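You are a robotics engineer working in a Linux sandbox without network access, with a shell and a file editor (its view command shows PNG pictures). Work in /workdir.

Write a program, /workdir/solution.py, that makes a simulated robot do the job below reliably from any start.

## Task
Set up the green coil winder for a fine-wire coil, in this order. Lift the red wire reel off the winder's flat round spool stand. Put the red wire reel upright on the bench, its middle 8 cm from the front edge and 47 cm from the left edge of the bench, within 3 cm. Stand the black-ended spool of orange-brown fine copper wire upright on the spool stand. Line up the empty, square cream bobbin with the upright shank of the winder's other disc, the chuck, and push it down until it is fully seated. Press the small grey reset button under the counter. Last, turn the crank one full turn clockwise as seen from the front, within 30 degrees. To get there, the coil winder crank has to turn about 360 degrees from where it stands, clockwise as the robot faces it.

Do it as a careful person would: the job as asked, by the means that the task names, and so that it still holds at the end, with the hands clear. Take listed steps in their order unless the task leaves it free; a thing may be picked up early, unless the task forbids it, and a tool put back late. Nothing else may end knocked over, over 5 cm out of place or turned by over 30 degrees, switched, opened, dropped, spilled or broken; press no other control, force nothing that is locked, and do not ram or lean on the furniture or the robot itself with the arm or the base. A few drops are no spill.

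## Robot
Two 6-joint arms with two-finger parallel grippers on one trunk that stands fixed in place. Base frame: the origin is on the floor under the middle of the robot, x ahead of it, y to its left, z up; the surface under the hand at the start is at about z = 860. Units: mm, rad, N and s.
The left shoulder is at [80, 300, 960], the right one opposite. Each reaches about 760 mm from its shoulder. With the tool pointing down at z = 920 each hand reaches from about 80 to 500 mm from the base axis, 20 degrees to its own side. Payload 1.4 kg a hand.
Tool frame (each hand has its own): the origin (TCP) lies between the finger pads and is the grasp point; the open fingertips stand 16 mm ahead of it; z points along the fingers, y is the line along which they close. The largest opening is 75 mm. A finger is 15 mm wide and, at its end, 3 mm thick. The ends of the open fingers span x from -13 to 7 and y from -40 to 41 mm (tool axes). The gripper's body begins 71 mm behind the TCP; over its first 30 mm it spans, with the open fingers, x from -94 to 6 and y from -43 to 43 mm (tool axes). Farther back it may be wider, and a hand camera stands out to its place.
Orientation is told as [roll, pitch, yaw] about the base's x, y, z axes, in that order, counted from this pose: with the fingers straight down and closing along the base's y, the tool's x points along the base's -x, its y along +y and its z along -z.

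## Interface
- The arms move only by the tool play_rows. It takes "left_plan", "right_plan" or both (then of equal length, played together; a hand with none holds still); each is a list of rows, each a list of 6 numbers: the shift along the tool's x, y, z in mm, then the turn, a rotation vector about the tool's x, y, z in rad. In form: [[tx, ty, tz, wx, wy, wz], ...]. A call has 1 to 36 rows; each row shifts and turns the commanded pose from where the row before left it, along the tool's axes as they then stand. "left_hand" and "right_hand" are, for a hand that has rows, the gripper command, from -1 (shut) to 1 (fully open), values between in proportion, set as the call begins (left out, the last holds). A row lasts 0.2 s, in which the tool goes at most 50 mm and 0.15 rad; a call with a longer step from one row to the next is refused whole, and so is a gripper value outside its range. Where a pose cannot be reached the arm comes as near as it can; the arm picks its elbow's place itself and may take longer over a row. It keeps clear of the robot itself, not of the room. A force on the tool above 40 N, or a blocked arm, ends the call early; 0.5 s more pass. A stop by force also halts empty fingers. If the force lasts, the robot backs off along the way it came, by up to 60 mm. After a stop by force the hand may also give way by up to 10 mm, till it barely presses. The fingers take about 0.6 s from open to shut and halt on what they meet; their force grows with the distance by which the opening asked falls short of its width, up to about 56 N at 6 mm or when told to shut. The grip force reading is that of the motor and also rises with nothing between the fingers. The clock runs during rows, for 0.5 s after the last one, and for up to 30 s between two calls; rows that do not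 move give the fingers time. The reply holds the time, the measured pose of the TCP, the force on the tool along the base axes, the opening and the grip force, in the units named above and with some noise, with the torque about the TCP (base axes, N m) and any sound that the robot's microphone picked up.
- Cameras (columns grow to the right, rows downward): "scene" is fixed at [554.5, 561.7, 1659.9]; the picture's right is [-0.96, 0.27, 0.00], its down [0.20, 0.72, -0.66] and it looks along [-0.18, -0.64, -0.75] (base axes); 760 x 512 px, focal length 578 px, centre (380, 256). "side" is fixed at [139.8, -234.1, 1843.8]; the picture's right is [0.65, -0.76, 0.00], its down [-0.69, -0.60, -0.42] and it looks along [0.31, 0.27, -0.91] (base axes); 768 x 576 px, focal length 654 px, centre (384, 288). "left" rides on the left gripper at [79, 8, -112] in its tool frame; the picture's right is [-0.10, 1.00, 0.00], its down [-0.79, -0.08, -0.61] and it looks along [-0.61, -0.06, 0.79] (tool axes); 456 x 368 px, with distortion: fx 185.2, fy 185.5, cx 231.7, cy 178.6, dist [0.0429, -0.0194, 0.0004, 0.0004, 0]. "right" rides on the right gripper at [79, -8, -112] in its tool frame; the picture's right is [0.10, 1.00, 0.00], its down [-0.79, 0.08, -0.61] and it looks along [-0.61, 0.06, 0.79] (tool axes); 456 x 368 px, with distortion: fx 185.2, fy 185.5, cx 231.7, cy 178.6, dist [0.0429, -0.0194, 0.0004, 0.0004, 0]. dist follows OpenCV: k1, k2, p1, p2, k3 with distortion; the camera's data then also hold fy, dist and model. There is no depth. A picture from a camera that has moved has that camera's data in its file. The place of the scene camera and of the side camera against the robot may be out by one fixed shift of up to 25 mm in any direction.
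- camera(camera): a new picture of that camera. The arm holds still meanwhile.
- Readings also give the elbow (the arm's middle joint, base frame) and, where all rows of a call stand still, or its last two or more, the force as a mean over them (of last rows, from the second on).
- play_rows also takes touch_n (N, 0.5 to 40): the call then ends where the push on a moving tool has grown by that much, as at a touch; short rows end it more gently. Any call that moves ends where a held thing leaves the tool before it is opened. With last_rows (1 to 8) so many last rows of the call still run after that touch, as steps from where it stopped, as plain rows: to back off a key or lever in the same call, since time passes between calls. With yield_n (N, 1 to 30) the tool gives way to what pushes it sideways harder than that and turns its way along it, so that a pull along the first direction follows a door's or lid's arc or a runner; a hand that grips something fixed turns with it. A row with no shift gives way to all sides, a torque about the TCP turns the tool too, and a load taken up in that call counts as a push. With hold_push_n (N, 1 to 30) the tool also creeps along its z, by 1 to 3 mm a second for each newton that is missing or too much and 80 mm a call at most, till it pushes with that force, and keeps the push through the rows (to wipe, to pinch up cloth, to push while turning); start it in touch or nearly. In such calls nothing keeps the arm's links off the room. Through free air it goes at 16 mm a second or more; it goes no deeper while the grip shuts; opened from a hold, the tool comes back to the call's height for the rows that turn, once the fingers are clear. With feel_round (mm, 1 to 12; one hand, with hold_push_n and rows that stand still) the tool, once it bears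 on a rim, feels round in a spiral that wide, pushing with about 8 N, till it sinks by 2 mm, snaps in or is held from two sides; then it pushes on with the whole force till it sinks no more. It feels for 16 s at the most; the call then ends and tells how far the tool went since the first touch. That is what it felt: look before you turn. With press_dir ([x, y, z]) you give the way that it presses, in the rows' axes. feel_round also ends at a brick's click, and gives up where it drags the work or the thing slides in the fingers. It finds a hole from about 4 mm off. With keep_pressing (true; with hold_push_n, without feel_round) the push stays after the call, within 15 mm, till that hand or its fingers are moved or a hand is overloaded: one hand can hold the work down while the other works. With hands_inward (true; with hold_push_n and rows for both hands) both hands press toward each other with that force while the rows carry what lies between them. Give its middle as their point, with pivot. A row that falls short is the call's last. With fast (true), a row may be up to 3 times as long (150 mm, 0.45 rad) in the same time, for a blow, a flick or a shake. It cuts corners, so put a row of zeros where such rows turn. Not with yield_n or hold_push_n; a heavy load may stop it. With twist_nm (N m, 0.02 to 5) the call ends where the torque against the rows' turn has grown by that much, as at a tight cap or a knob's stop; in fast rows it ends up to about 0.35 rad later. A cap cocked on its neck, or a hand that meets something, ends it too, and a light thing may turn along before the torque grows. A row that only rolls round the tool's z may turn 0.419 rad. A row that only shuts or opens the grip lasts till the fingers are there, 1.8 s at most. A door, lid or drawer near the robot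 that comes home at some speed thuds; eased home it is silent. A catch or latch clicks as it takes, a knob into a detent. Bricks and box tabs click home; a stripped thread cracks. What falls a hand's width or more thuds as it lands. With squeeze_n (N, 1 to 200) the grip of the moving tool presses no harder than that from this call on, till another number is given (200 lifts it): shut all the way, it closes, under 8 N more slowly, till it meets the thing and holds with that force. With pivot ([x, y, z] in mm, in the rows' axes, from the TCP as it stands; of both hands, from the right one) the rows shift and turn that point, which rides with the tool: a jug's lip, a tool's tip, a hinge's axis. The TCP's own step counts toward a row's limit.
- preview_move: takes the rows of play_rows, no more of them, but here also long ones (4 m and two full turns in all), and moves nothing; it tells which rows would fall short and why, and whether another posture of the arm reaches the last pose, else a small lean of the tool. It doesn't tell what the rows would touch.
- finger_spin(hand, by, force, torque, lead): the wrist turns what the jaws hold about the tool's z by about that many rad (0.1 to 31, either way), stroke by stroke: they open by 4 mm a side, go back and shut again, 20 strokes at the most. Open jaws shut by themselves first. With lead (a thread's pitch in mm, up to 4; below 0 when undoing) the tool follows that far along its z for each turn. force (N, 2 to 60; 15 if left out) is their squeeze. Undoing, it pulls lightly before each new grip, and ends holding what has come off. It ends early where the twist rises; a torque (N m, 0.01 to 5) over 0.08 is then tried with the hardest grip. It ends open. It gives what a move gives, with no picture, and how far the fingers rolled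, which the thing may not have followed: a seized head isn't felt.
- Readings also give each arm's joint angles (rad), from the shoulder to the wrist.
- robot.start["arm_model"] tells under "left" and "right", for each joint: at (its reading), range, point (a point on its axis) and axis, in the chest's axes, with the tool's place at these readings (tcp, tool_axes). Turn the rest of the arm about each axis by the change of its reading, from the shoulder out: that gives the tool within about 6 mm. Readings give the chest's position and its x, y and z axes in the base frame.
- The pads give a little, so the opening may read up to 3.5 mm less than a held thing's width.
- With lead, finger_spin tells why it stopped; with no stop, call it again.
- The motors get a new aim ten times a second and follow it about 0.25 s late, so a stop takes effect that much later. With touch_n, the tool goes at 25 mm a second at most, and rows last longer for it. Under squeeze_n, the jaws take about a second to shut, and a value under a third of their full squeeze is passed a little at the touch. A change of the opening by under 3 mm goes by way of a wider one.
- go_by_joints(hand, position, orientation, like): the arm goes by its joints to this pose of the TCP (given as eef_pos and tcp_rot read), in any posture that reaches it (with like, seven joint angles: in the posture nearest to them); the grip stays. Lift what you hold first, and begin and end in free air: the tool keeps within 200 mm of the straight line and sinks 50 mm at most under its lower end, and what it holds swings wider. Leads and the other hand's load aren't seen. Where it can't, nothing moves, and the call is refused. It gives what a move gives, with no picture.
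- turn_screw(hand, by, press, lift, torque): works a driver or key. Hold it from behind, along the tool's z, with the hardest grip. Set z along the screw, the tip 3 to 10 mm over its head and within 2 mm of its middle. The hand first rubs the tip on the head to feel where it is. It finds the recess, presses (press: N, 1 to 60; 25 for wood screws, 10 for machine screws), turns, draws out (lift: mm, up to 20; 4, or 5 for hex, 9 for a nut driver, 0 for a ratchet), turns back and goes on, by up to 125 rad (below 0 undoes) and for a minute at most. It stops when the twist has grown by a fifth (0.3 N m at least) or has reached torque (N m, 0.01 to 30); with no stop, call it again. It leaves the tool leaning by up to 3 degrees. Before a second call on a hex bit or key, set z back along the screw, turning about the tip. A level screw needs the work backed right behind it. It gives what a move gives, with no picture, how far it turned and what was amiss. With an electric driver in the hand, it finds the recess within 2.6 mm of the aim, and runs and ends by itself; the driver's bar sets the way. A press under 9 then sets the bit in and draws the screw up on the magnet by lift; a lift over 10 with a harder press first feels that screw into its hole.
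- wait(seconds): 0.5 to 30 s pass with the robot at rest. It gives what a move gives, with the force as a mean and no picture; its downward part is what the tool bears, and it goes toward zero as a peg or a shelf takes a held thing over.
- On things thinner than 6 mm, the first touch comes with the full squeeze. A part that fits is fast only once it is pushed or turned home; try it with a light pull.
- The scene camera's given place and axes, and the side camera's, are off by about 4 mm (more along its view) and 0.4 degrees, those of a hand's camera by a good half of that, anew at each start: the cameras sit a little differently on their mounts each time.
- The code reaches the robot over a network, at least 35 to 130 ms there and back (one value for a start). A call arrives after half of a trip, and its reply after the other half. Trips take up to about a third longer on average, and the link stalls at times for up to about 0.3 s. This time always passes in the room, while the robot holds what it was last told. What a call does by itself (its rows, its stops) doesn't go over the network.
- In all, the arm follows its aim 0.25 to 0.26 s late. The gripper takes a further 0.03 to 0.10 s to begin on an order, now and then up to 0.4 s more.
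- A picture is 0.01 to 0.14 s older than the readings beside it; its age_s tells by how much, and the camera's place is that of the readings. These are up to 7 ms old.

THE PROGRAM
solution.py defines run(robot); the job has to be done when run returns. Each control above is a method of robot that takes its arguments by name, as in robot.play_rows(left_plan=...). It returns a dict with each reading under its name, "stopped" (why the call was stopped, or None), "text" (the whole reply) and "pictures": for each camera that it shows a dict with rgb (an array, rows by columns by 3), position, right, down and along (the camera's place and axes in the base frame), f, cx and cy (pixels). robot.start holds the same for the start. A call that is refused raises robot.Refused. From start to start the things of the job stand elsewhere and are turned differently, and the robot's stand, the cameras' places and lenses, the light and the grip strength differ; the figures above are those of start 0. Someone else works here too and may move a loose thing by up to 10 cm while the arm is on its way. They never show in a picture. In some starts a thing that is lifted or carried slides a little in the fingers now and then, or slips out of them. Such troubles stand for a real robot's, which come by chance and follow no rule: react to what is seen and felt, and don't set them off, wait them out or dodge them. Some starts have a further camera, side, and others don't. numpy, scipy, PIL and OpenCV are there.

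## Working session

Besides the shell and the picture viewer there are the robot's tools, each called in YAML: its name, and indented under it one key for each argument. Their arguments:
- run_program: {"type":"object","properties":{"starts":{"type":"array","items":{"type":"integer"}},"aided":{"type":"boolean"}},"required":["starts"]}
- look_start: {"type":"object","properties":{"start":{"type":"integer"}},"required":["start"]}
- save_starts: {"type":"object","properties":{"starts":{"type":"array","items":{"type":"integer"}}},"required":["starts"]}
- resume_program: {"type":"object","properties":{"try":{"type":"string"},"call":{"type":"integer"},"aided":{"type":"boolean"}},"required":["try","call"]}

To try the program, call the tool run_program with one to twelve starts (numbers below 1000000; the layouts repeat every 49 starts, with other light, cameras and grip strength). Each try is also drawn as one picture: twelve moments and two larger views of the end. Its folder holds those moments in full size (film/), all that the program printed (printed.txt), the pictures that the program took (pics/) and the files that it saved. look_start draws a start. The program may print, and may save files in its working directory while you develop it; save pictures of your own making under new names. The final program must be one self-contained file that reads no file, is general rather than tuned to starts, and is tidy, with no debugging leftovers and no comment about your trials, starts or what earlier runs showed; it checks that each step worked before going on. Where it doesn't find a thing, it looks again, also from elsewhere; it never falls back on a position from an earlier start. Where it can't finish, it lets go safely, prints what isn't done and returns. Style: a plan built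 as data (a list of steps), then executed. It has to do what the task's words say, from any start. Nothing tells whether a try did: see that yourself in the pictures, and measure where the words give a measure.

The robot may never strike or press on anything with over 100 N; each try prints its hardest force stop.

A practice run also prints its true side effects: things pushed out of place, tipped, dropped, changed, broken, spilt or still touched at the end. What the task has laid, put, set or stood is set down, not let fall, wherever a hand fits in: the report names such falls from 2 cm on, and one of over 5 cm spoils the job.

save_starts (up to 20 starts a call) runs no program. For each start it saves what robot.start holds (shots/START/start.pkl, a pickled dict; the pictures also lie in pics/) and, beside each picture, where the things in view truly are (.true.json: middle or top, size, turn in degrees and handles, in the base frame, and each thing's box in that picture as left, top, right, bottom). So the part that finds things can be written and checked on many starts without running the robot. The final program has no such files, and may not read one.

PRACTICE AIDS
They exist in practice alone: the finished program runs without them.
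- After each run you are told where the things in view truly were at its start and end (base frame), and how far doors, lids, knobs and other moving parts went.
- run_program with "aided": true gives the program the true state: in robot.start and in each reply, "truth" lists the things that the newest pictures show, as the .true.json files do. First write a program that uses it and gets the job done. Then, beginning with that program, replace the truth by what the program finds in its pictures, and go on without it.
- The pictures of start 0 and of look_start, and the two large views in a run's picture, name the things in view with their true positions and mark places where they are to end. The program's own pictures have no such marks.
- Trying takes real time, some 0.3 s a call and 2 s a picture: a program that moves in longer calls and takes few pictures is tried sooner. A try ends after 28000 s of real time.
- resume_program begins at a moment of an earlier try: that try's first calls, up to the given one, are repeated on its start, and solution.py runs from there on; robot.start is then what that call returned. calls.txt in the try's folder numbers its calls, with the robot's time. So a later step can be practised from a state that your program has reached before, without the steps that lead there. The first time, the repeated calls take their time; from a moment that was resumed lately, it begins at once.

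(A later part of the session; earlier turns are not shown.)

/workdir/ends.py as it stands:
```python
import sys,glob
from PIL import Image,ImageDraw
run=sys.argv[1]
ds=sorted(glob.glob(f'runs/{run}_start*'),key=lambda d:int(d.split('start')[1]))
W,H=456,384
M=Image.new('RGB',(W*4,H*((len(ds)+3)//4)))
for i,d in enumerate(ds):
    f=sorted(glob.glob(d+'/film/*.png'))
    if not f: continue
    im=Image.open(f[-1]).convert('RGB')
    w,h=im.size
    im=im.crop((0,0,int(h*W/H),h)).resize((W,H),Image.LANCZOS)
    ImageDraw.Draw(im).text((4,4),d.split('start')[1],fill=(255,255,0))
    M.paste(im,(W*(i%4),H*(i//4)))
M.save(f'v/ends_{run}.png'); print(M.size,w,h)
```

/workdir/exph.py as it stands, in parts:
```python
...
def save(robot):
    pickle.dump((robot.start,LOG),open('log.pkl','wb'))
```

```bash
cd /workdir && cmp solution.py cand_054.py && cp solution.py final_054.py && python ends.py 054; ls runs | tail -15; ls runs/054_start294
```

```text
(1824, 1152) 640 400
050_start299
052_start274
053_start274
054_start294
054_start298
054_start300
054_start301
054_start302
054_start303
054_start304
054_start305
054_start306
054_start307
054_start308
054_start309
calls.txt
film
film.png
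pics
printed.txt
solution.py
```

View /workdir/v/ends_054.png

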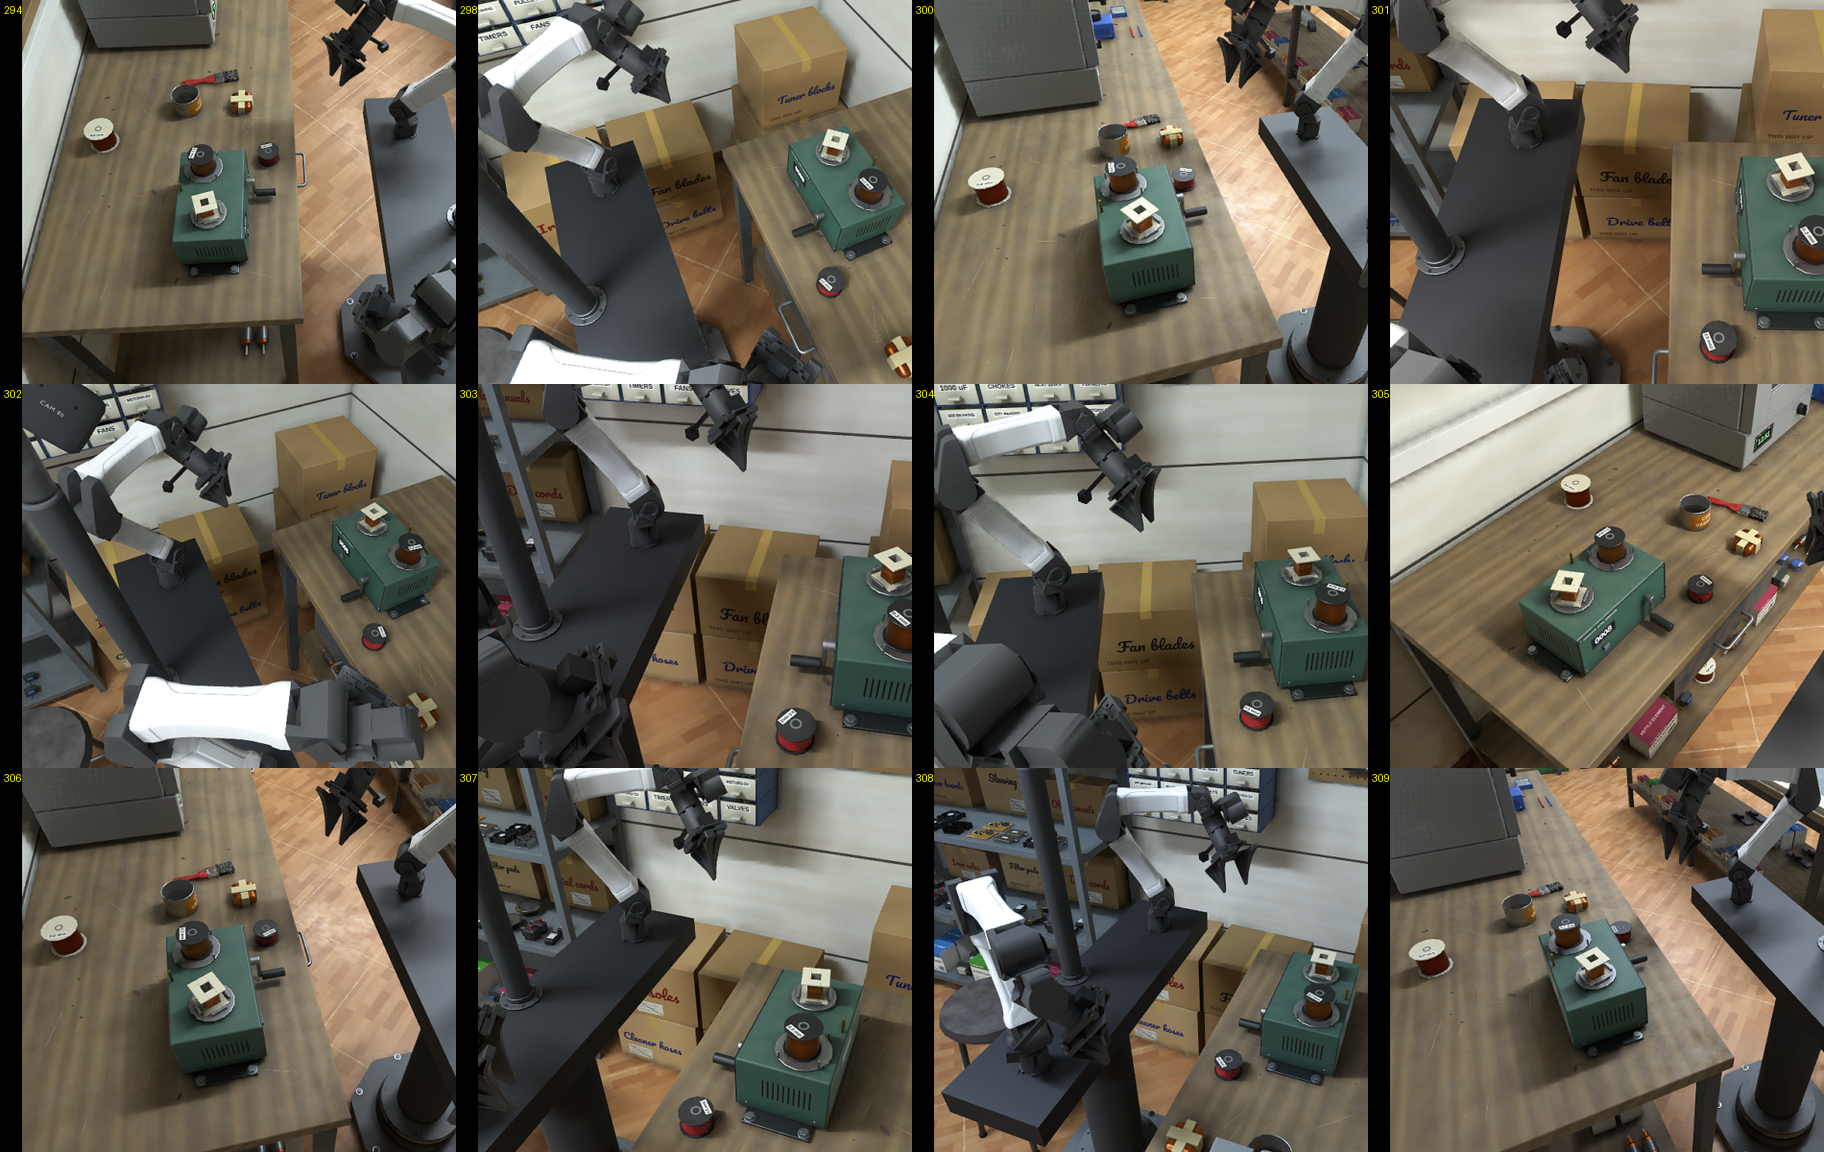

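```bash
cd /workdir && for s in 294 308 309; do echo == $s; cat runs/054_start$s/printed.txt; done
```

```text
== 294
Trouble: the right arm was stopped: stopped in row 8 (right hand): the held thing left the tool; the commanded pose is now the measured one.
The winder is set up.
== 308
Trouble: the fine wire spool does not show in the fingers.
The winder is set up.
== 309
Trouble: the right arm was stopped: stopped in row 10 (right hand): the held thing left the tool; the commanded pose is now the measured one.
The winder is set up.
```

View /workdir/runs/054_start309/film.png

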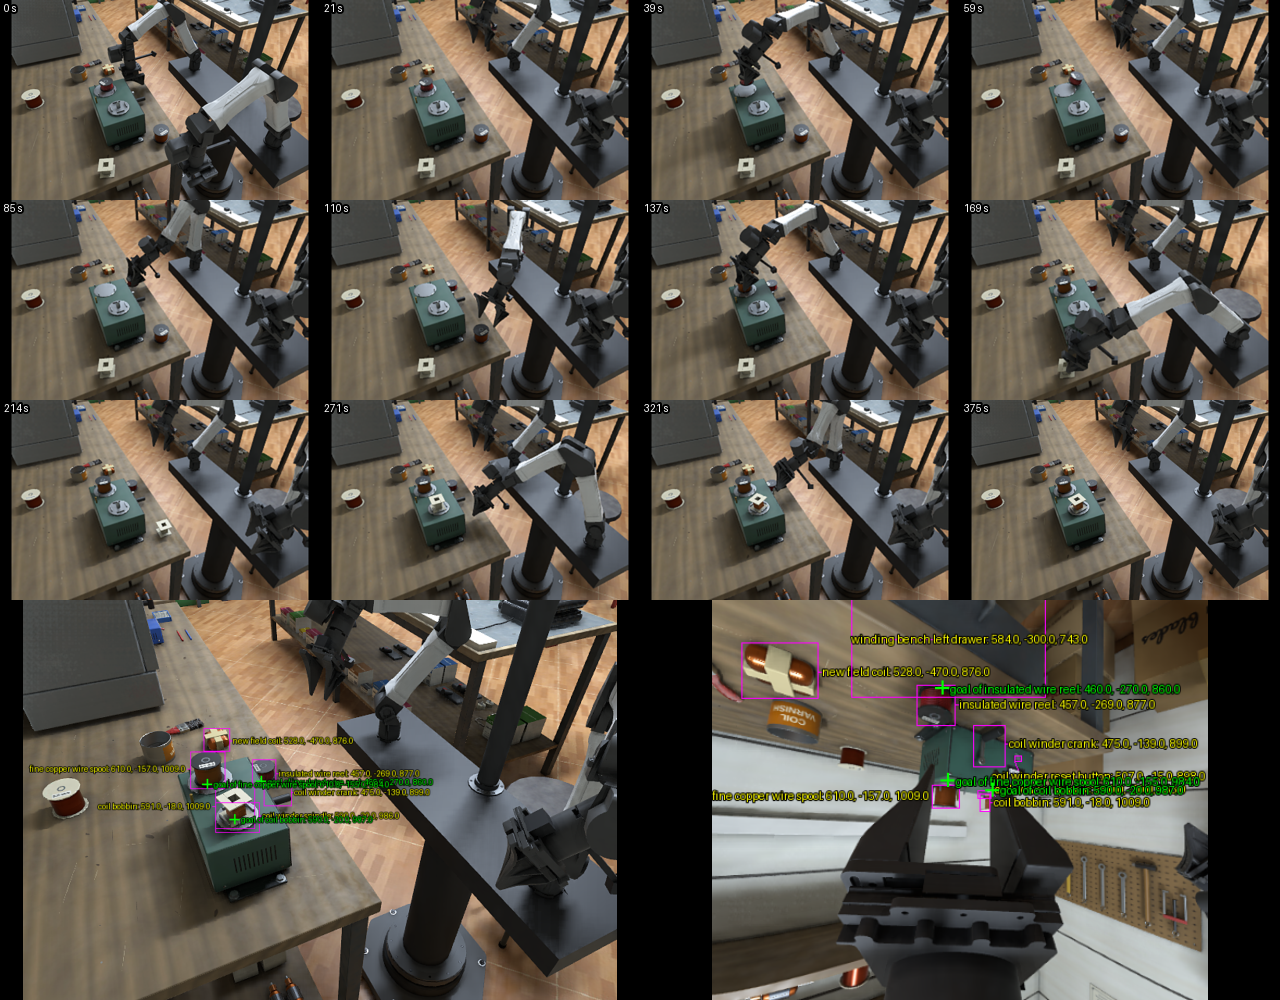

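View /workdir/runs/054_start308/film.png

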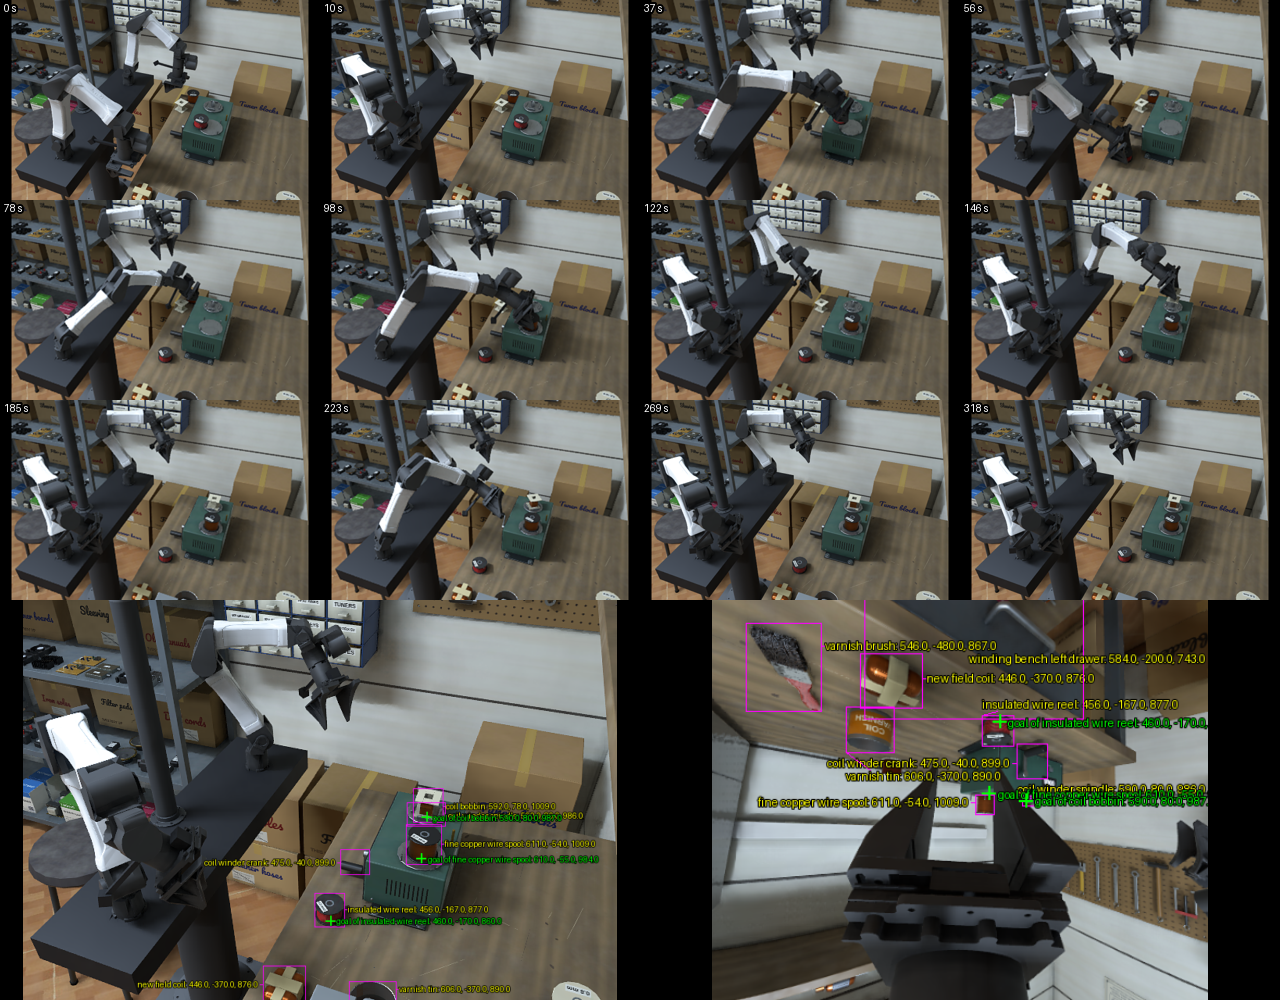

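View /workdir/runs/054_start294/film.png

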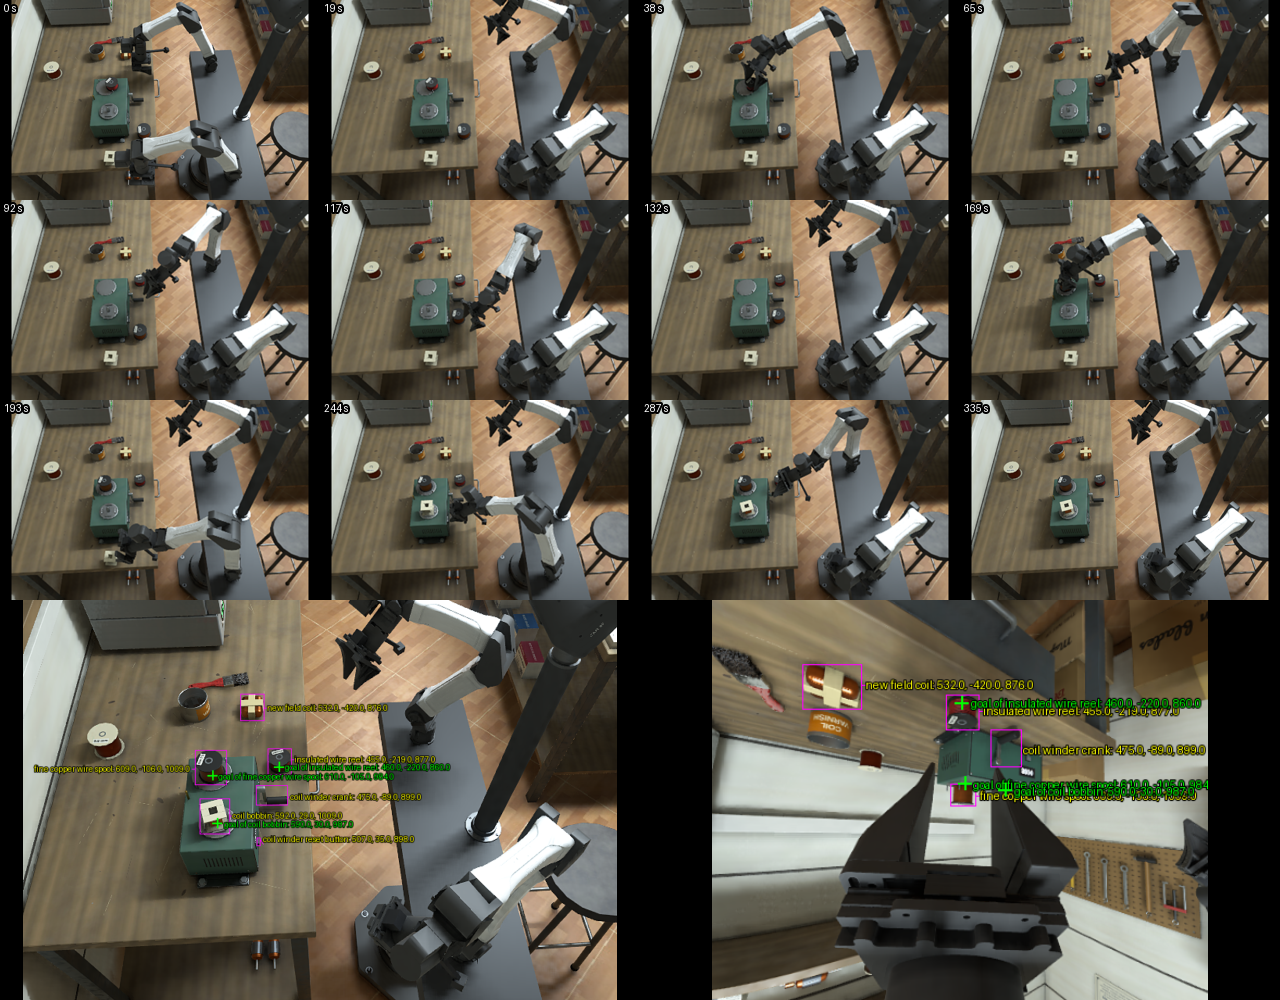

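```bash
cd /workdir && grep -n "does not show in the fingers" -B22 -A12 solution.py; ls runs/054_start308/pics | grep png | tr '\n' ' '; echo; sed -n 1,130p runs/054_start308/calls.txt | cut -c1-130
```

```text
1455-        if place is None:
1456-            self.lose(thing)
1457-            return False
1458-        self.room.places[thing] = place
1459-        return apart(place, noted) < 12 and thing.askew(place, noted) < 10
1460-
1461-    # ---- carrying
1462-
1463-    def check_grip(self, arm):
1464-        if arm.held and abs(arm.width - arm.span) > min(8, 0.75 * arm.span):
1465-            thing, arm.held = arm.held, None
1466-            self.fallen.add(thing)
1467-            self.slipped.add(thing)
1468-            raise Trouble(f"the {thing.name} is not between the fingers")
1469-
1470-    def check_hold(self, arm):
1471-        """Feel and look for the thing in the hand, and note how it sits."""
1472-        self.check_grip(arm)
1473-        view = arm.look(self.room.seen(arm.held))
1474-        slack = spread((3, 1, 3), (1, 4, 1), arm.pose.R)
1475-        place = self.track(view, arm.held, arm.pose @ arm.grip, slack, 9 * slack)
1476-        if place is None:
1477:            raise Trouble(f"the {arm.held.name} does not show in the fingers")
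1478-        arm.grip = arm.pose.inv @ place
1479-
1480-    def approach(self, thing, goal):
1481-        """Bring an open hand before the thing, choosing anew whenever the thing is found elsewhere."""
1482-        for _ in range(5):
1483-            self.find()
1484-            try:
1485-                leg = choose_leg(self.room, thing, [goal])
1486-            except Trouble:
1487-                self.lose(thing)
1488-                raise
1489-            leg.arm.open_to(leg.width)
000_left.png 000_right.png 000_scene.png 000_side.png 006_scene.png 007_side.png 008_scene.png 009_side.png 010_left.png 011_right.png 015_right.png 018_right.png 022_right.png 030_right.png 033_right.png 035_right.png 037_right.png 041_right.png 046_right.png 051_right.png 055_right.png 064_right.png 067_right.png 070_right.png 073_right.png 077_right.png 082_right.png 085_scene.png 086_side.png 087_left.png 088_right.png 091_left.png 094_left.png 098_left.png 105_left.png 108_left.png 110_left.png 112_left.png 115_left.png 118_left.png 123_left.png 127_left.png 129_left.png 141_right.png 143_right.png 146_right.png 153_right.png 160_right.png 167_right.png 173_right.png 182_right.png 184_scene.png 187_left.png 191_left.png 198_left.png 200_left.png 204_left.png 208_left.png 
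1 2.0 s play_rows
2 4.4 s play_rows
3 6.4 s play_rows
4 8.8 s play_rows
5 8.8 s camera
6 9.0 s camera
7 9.8 s camera
8 10.0 s camera
9 10.1 s camera
10 10.5 s camera
11 18.0 s play_rows
12 21.7 s play_rows
13 21.7 s camera
14 25.1 s play_rows
15 25.1 s camera
16 27.3 s play_rows
17 28.3 s play_rows
18 30.1 s play_rows
19 30.1 s camera
20 31.9 s play_rows
21 33.4 s play_rows
22 34.8 s play_rows
23 36.7 s play_rows
24 37.7 s play_rows
25 37.8 s camera
26 43.4 s play_rows
27 43.5 s camera
28 45.6 s play_rows
29 45.7 s camera
30 47.1 s play_rows
31 47.2 s camera
32 50.3 s play_rows
33 51.9 s play_rows
34 51.9 s camera
35 53.8 s play_rows
36 55.6 s play_rows
37 59.0 s play_rows
38 59.1 s camera
39 61.4 s play_rows
40 66.9 s play_rows
41 67.0 s camera
42 69.0 s play_rows
43 70.0 s play_rows
44 71.8 s play_rows
45 71.9 s camera
46 73.3 s play_rows
47 74.3 s play_rows
48 75.8 s play_rows
49 78.4 s play_rows
50 80.8 s play_rows
51 81.9 s play_rows
52 82.0 s camera
53 84.9 s play_rows
54 85.0 s camera
55 91.6 s play_rows
56 91.6 s camera
57 93.4 s play_rows
58 94.8 s play_rows
59 94.8 s camera
60 97.8 s play_rows
61 99.7 s play_rows
62 99.8 s camera
63 101.8 s play_rows
64 103.6 s play_rows
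65 107.0 s play_rows
66 107.0 s camera
67 113.1 s play_rows
68 113.2 s camera
69 113.3 s camera
70 113.4 s camera
71 113.9 s camera
72 116.0 s play_rows
73 118.9 s play_rows
74 119.0 s camera
75 121.8 s play_rows
76 121.8 s camera
77 123.9 s play_rows
78 125.1 s play_rows
79 126.9 s play_rows
80 126.9 s camera
81 128.3 s play_rows
82 129.8 s play_rows
83 130.8 s play_rows
84 132.8 s play_rows
85 133.8 s play_rows
86 133.8 s camera
87 138.2 s play_rows
88 138.3 s camera
89 141.6 s play_rows
90 141.7 s camera
91 143.8 s play_rows
92 143.8 s camera
93 145.6 s play_rows
94 145.6 s camera
95 149.2 s play_rows
96 151.5 s play_rows
97 151.6 s camera
98 155.2 s play_rows
99 156.2 s play_rows
100 159.4 s play_rows
101 159.4 s camera
102 164.6 s play_rows
103 168.1 s play_rows
104 168.2 s camera
105 170.9 s play_rows
106 170.9 s camera
107 172.2 s play_rows
108 173.8 s play_rows
109 175.0 s play_rows
110 176.0 s play_rows
111 177.0 s play_rows
112 179.4 s play_rows
113 180.4 s play_rows
114 185.1 s play_rows
115 190.1 s play_rows
116 190.2 s camera
117 193.4 s play_rows
118 193.4 s camera
119 196.0 s play_rows
120 196.1 s camera
121 197.8 s play_rows
122 199.4 s play_rows
123 203.8 s play_rows
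124 204.8 s play_rows
125 209.6 s play_rows
126 209.7 s camera
127 211.2 s play_rows
128 212.8 s play_rows
129 217.2 s play_rows
130 218.2 s play_rows
```

```bash
cd /workdir && sed -n 1480,1600p solution.py; python - <<'E'
from PIL import Image, ImageDraw
n=['051','055','064','067','070','073','077','082']
im=Image.new('RGB',(456*4,368*2))
for i,k in enumerate(n):
    p=Image.open(f'runs/054_start308/pics/{k}_right.png').convert('RGB'); ImageDraw.Draw(p).text((4,4),k,fill='yellow')
    im.paste(p,(456*(i%4),368*(i//4)))
im.save('v/t308.png')
E
```

```text
    def approach(self, thing, goal):
        """Bring an open hand before the thing, choosing anew whenever the thing is found elsewhere."""
        for _ in range(5):
            self.find()
            try:
                leg = choose_leg(self.room, thing, [goal])
            except Trouble:
                self.lose(thing)
                raise
            leg.arm.open_to(leg.width)
            self.travel(leg.arm, standoff(leg.grasp(self.room.places[thing])))
            if self.spot(leg.arm, thing):
                return leg
        raise Trouble(f"the {thing.name} is not where it seems to be")

    def pick(self, thing, leg):
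        """Grip the thing and lift it; what slides goes back down. A failed grasp is noted, so that the next differs."""
        arm, places = leg.arm, self.room.places
        grasp = leg.grasp(places[thing])
        self.room.misses.append(grasp)
        arm.slide(standoff(grasp, 0.5))
        arm.settle(standoff(grasp, 0.5))
        arm.slide(grasp, 8)
        if not self.spot(arm, thing):
            raise Trouble(f"the {thing.name} moved as the hand came")
        arm.settle(leg.grasp(places[thing]))
        arm.shut(60)
        gripped, place, expected = arm.pose, places.pop(thing), flat_to_pads(leg.grip.pose)
        along_pads = (gripped.inv(place.p) - leg.grip.pose.p) * [1, 0, 1]
        arm.held, arm.span, arm.grip = thing, leg.grip.span, expected.moved(along_pads)
        self.check_grip(arm)
        self.room.misses.pop()
        lifted = arm.drawn_in(gripped.moved(UP * Spot(place).rise))
        arm.bear(UP * thing.weight)
        arm.slide(lifted, 6, gripped)
        self.check_grip(arm)
        arm.weigh(lifted)
        self.check_hold(arm)
        if apart(arm.grip, expected) > 11:
            self.put(thing, choose_leg(self.room, thing, [Spot(place)]))
            raise Trouble(f"the {thing.name} slid in the fingers")

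    def put(self, thing, leg):
        """Set the held thing down and let go; if it slides in the fingers on the way, keep it for another plan."""
        arm, goal, planned = leg.arm, leg.goal, leg.arm.grip

        def above(rise):
            return Pose(goal.pose.p + UP * rise, leg.leave) @ leg.grip.pose.inv @ planned @ arm.grip.inv

        self.travel(arm, above(goal.rise))
        for _ in range(4):
            self.check_hold(arm)
            if apart(arm.grip, planned) > 7 or thing.askew(arm.grip, planned) > 6:
                return
            if arm.near(above(goal.rise), 3):
                break
            arm.settle(above(goal.rise))
        if not arm.near(above(goal.rise), 7):
            raise Trouble(f"the {thing.name} does not come over its place")
        arm.lower(above(0), goal.push)
        self.check_hold(arm)
        if not goal.holds(arm.pose @ arm.grip, high=8, lean=11):
            raise Trouble(f"the {thing.name} does not go down into its place")
        arm.bear(0 * UP)
        self.room.places[thing], arm.held = arm.pose @ arm.grip, None
        self.slipped.discard(thing)
        arm.open_to(arm.span + 15)
        self.back_off(arm)
        self.spot(arm, thing)

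    def set_aside(self, thing):
        """Set a held thing down at any free spot of the bench."""
        for _ in range(3):
            if holder := self.room.holder(thing):
                self.check_hold(holder)
                self.put(thing, choose_leg(self.room, thing, rests(self.room, thing)))
        if self.room.holder(thing):
            raise Trouble(f"the {thing.name} cannot be set down")

    def carry(self, thing, aim):
        """Set a thing down at the spot that aim gives, even if it has fallen there, and see that it stands."""
        goal, places = aim(), self.room.places
        self.goals[thing] = goal, aim
        for _ in range(6):
            if holder := self.room.holder(thing):
                self.check_hold(holder)
            else:
                leg = self.approach(thing, goal)
                if goal.holds(places[thing]) and thing not in self.slipped:
                    return
                self.pick(thing, leg)
            self.put(thing, choose_leg(self.room, thing, [goal]))
            if thing in places and thing in self.fallen and not thing.square:
                places[thing] = self.by_label(thing, places[thing], next(self.evidence(), []))
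            if thing in places and goal.holds(places[thing]):
                return
        raise Trouble(f"the {thing.name} does not stay in its place")

    # ---- the steps

    def winder_by_hand(self):
        """The winder's pose as a hand sees it from home, turning this way and that."""
        for heading, arm in itertools.product((0, 25, -25), self.arms):
            arm.slide(self.home(arm).moved(0, np.radians(heading) * UP), 20)
            view = arm.view()
            if place := find_winder(view, self.level, 3):
                return Pose(view.pose.p).moved(0, np.cross(place.R[:, 2], UP)) @ Pose(-view.pose.p) @ place
        raise Trouble("the coil winder is not to be seen")

    def take_bearings(self):
        """Raise the hands, find the winder, and from then on reckon all places from it."""
        for arm in self.arms:
            if not self.at_home(arm):
                arm.slide(arm.pose.moved(UP * 100), 20)
                arm.slide(self.home(arm), 30)
        views = {name: self.picture(name) for name in ("scene", "side") if name in self.robot.start["pictures"]}
        places = {name: place for name, view in views.items() if (place := find_winder(view, self.level, 0.4))}
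        self.fixed = {name: place.inv @ views[name].pose for name, place in places.items()}
        place = next(iter(places.values()), None) or self.winder_by_hand()
        for arm in self.arms:
            arm.base = standing(place.p, place.yaw).inv
```

View /workdir/v/t308.png

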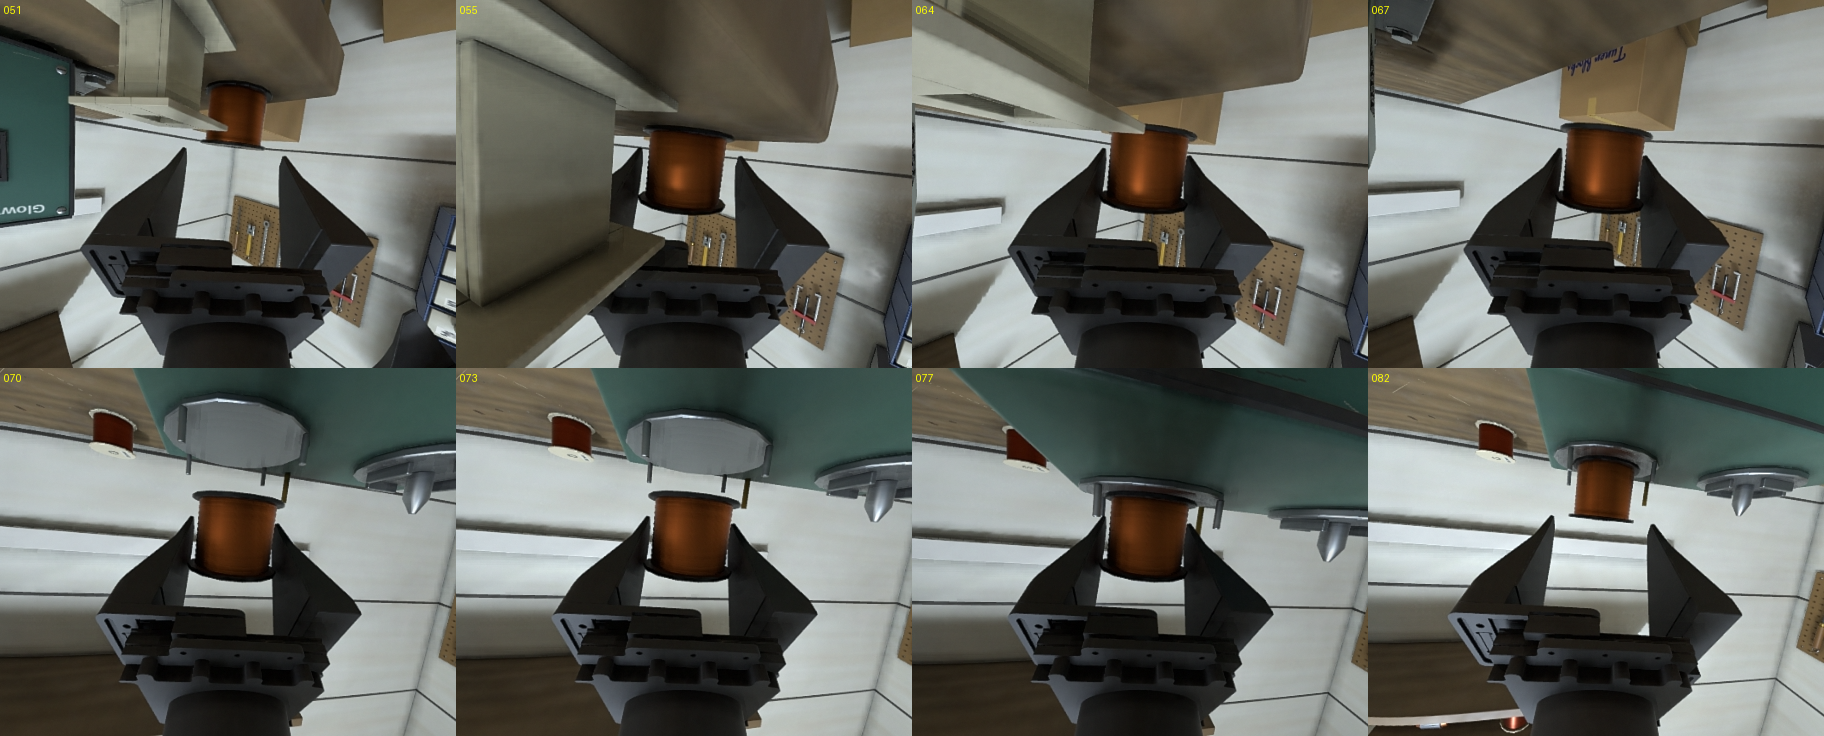

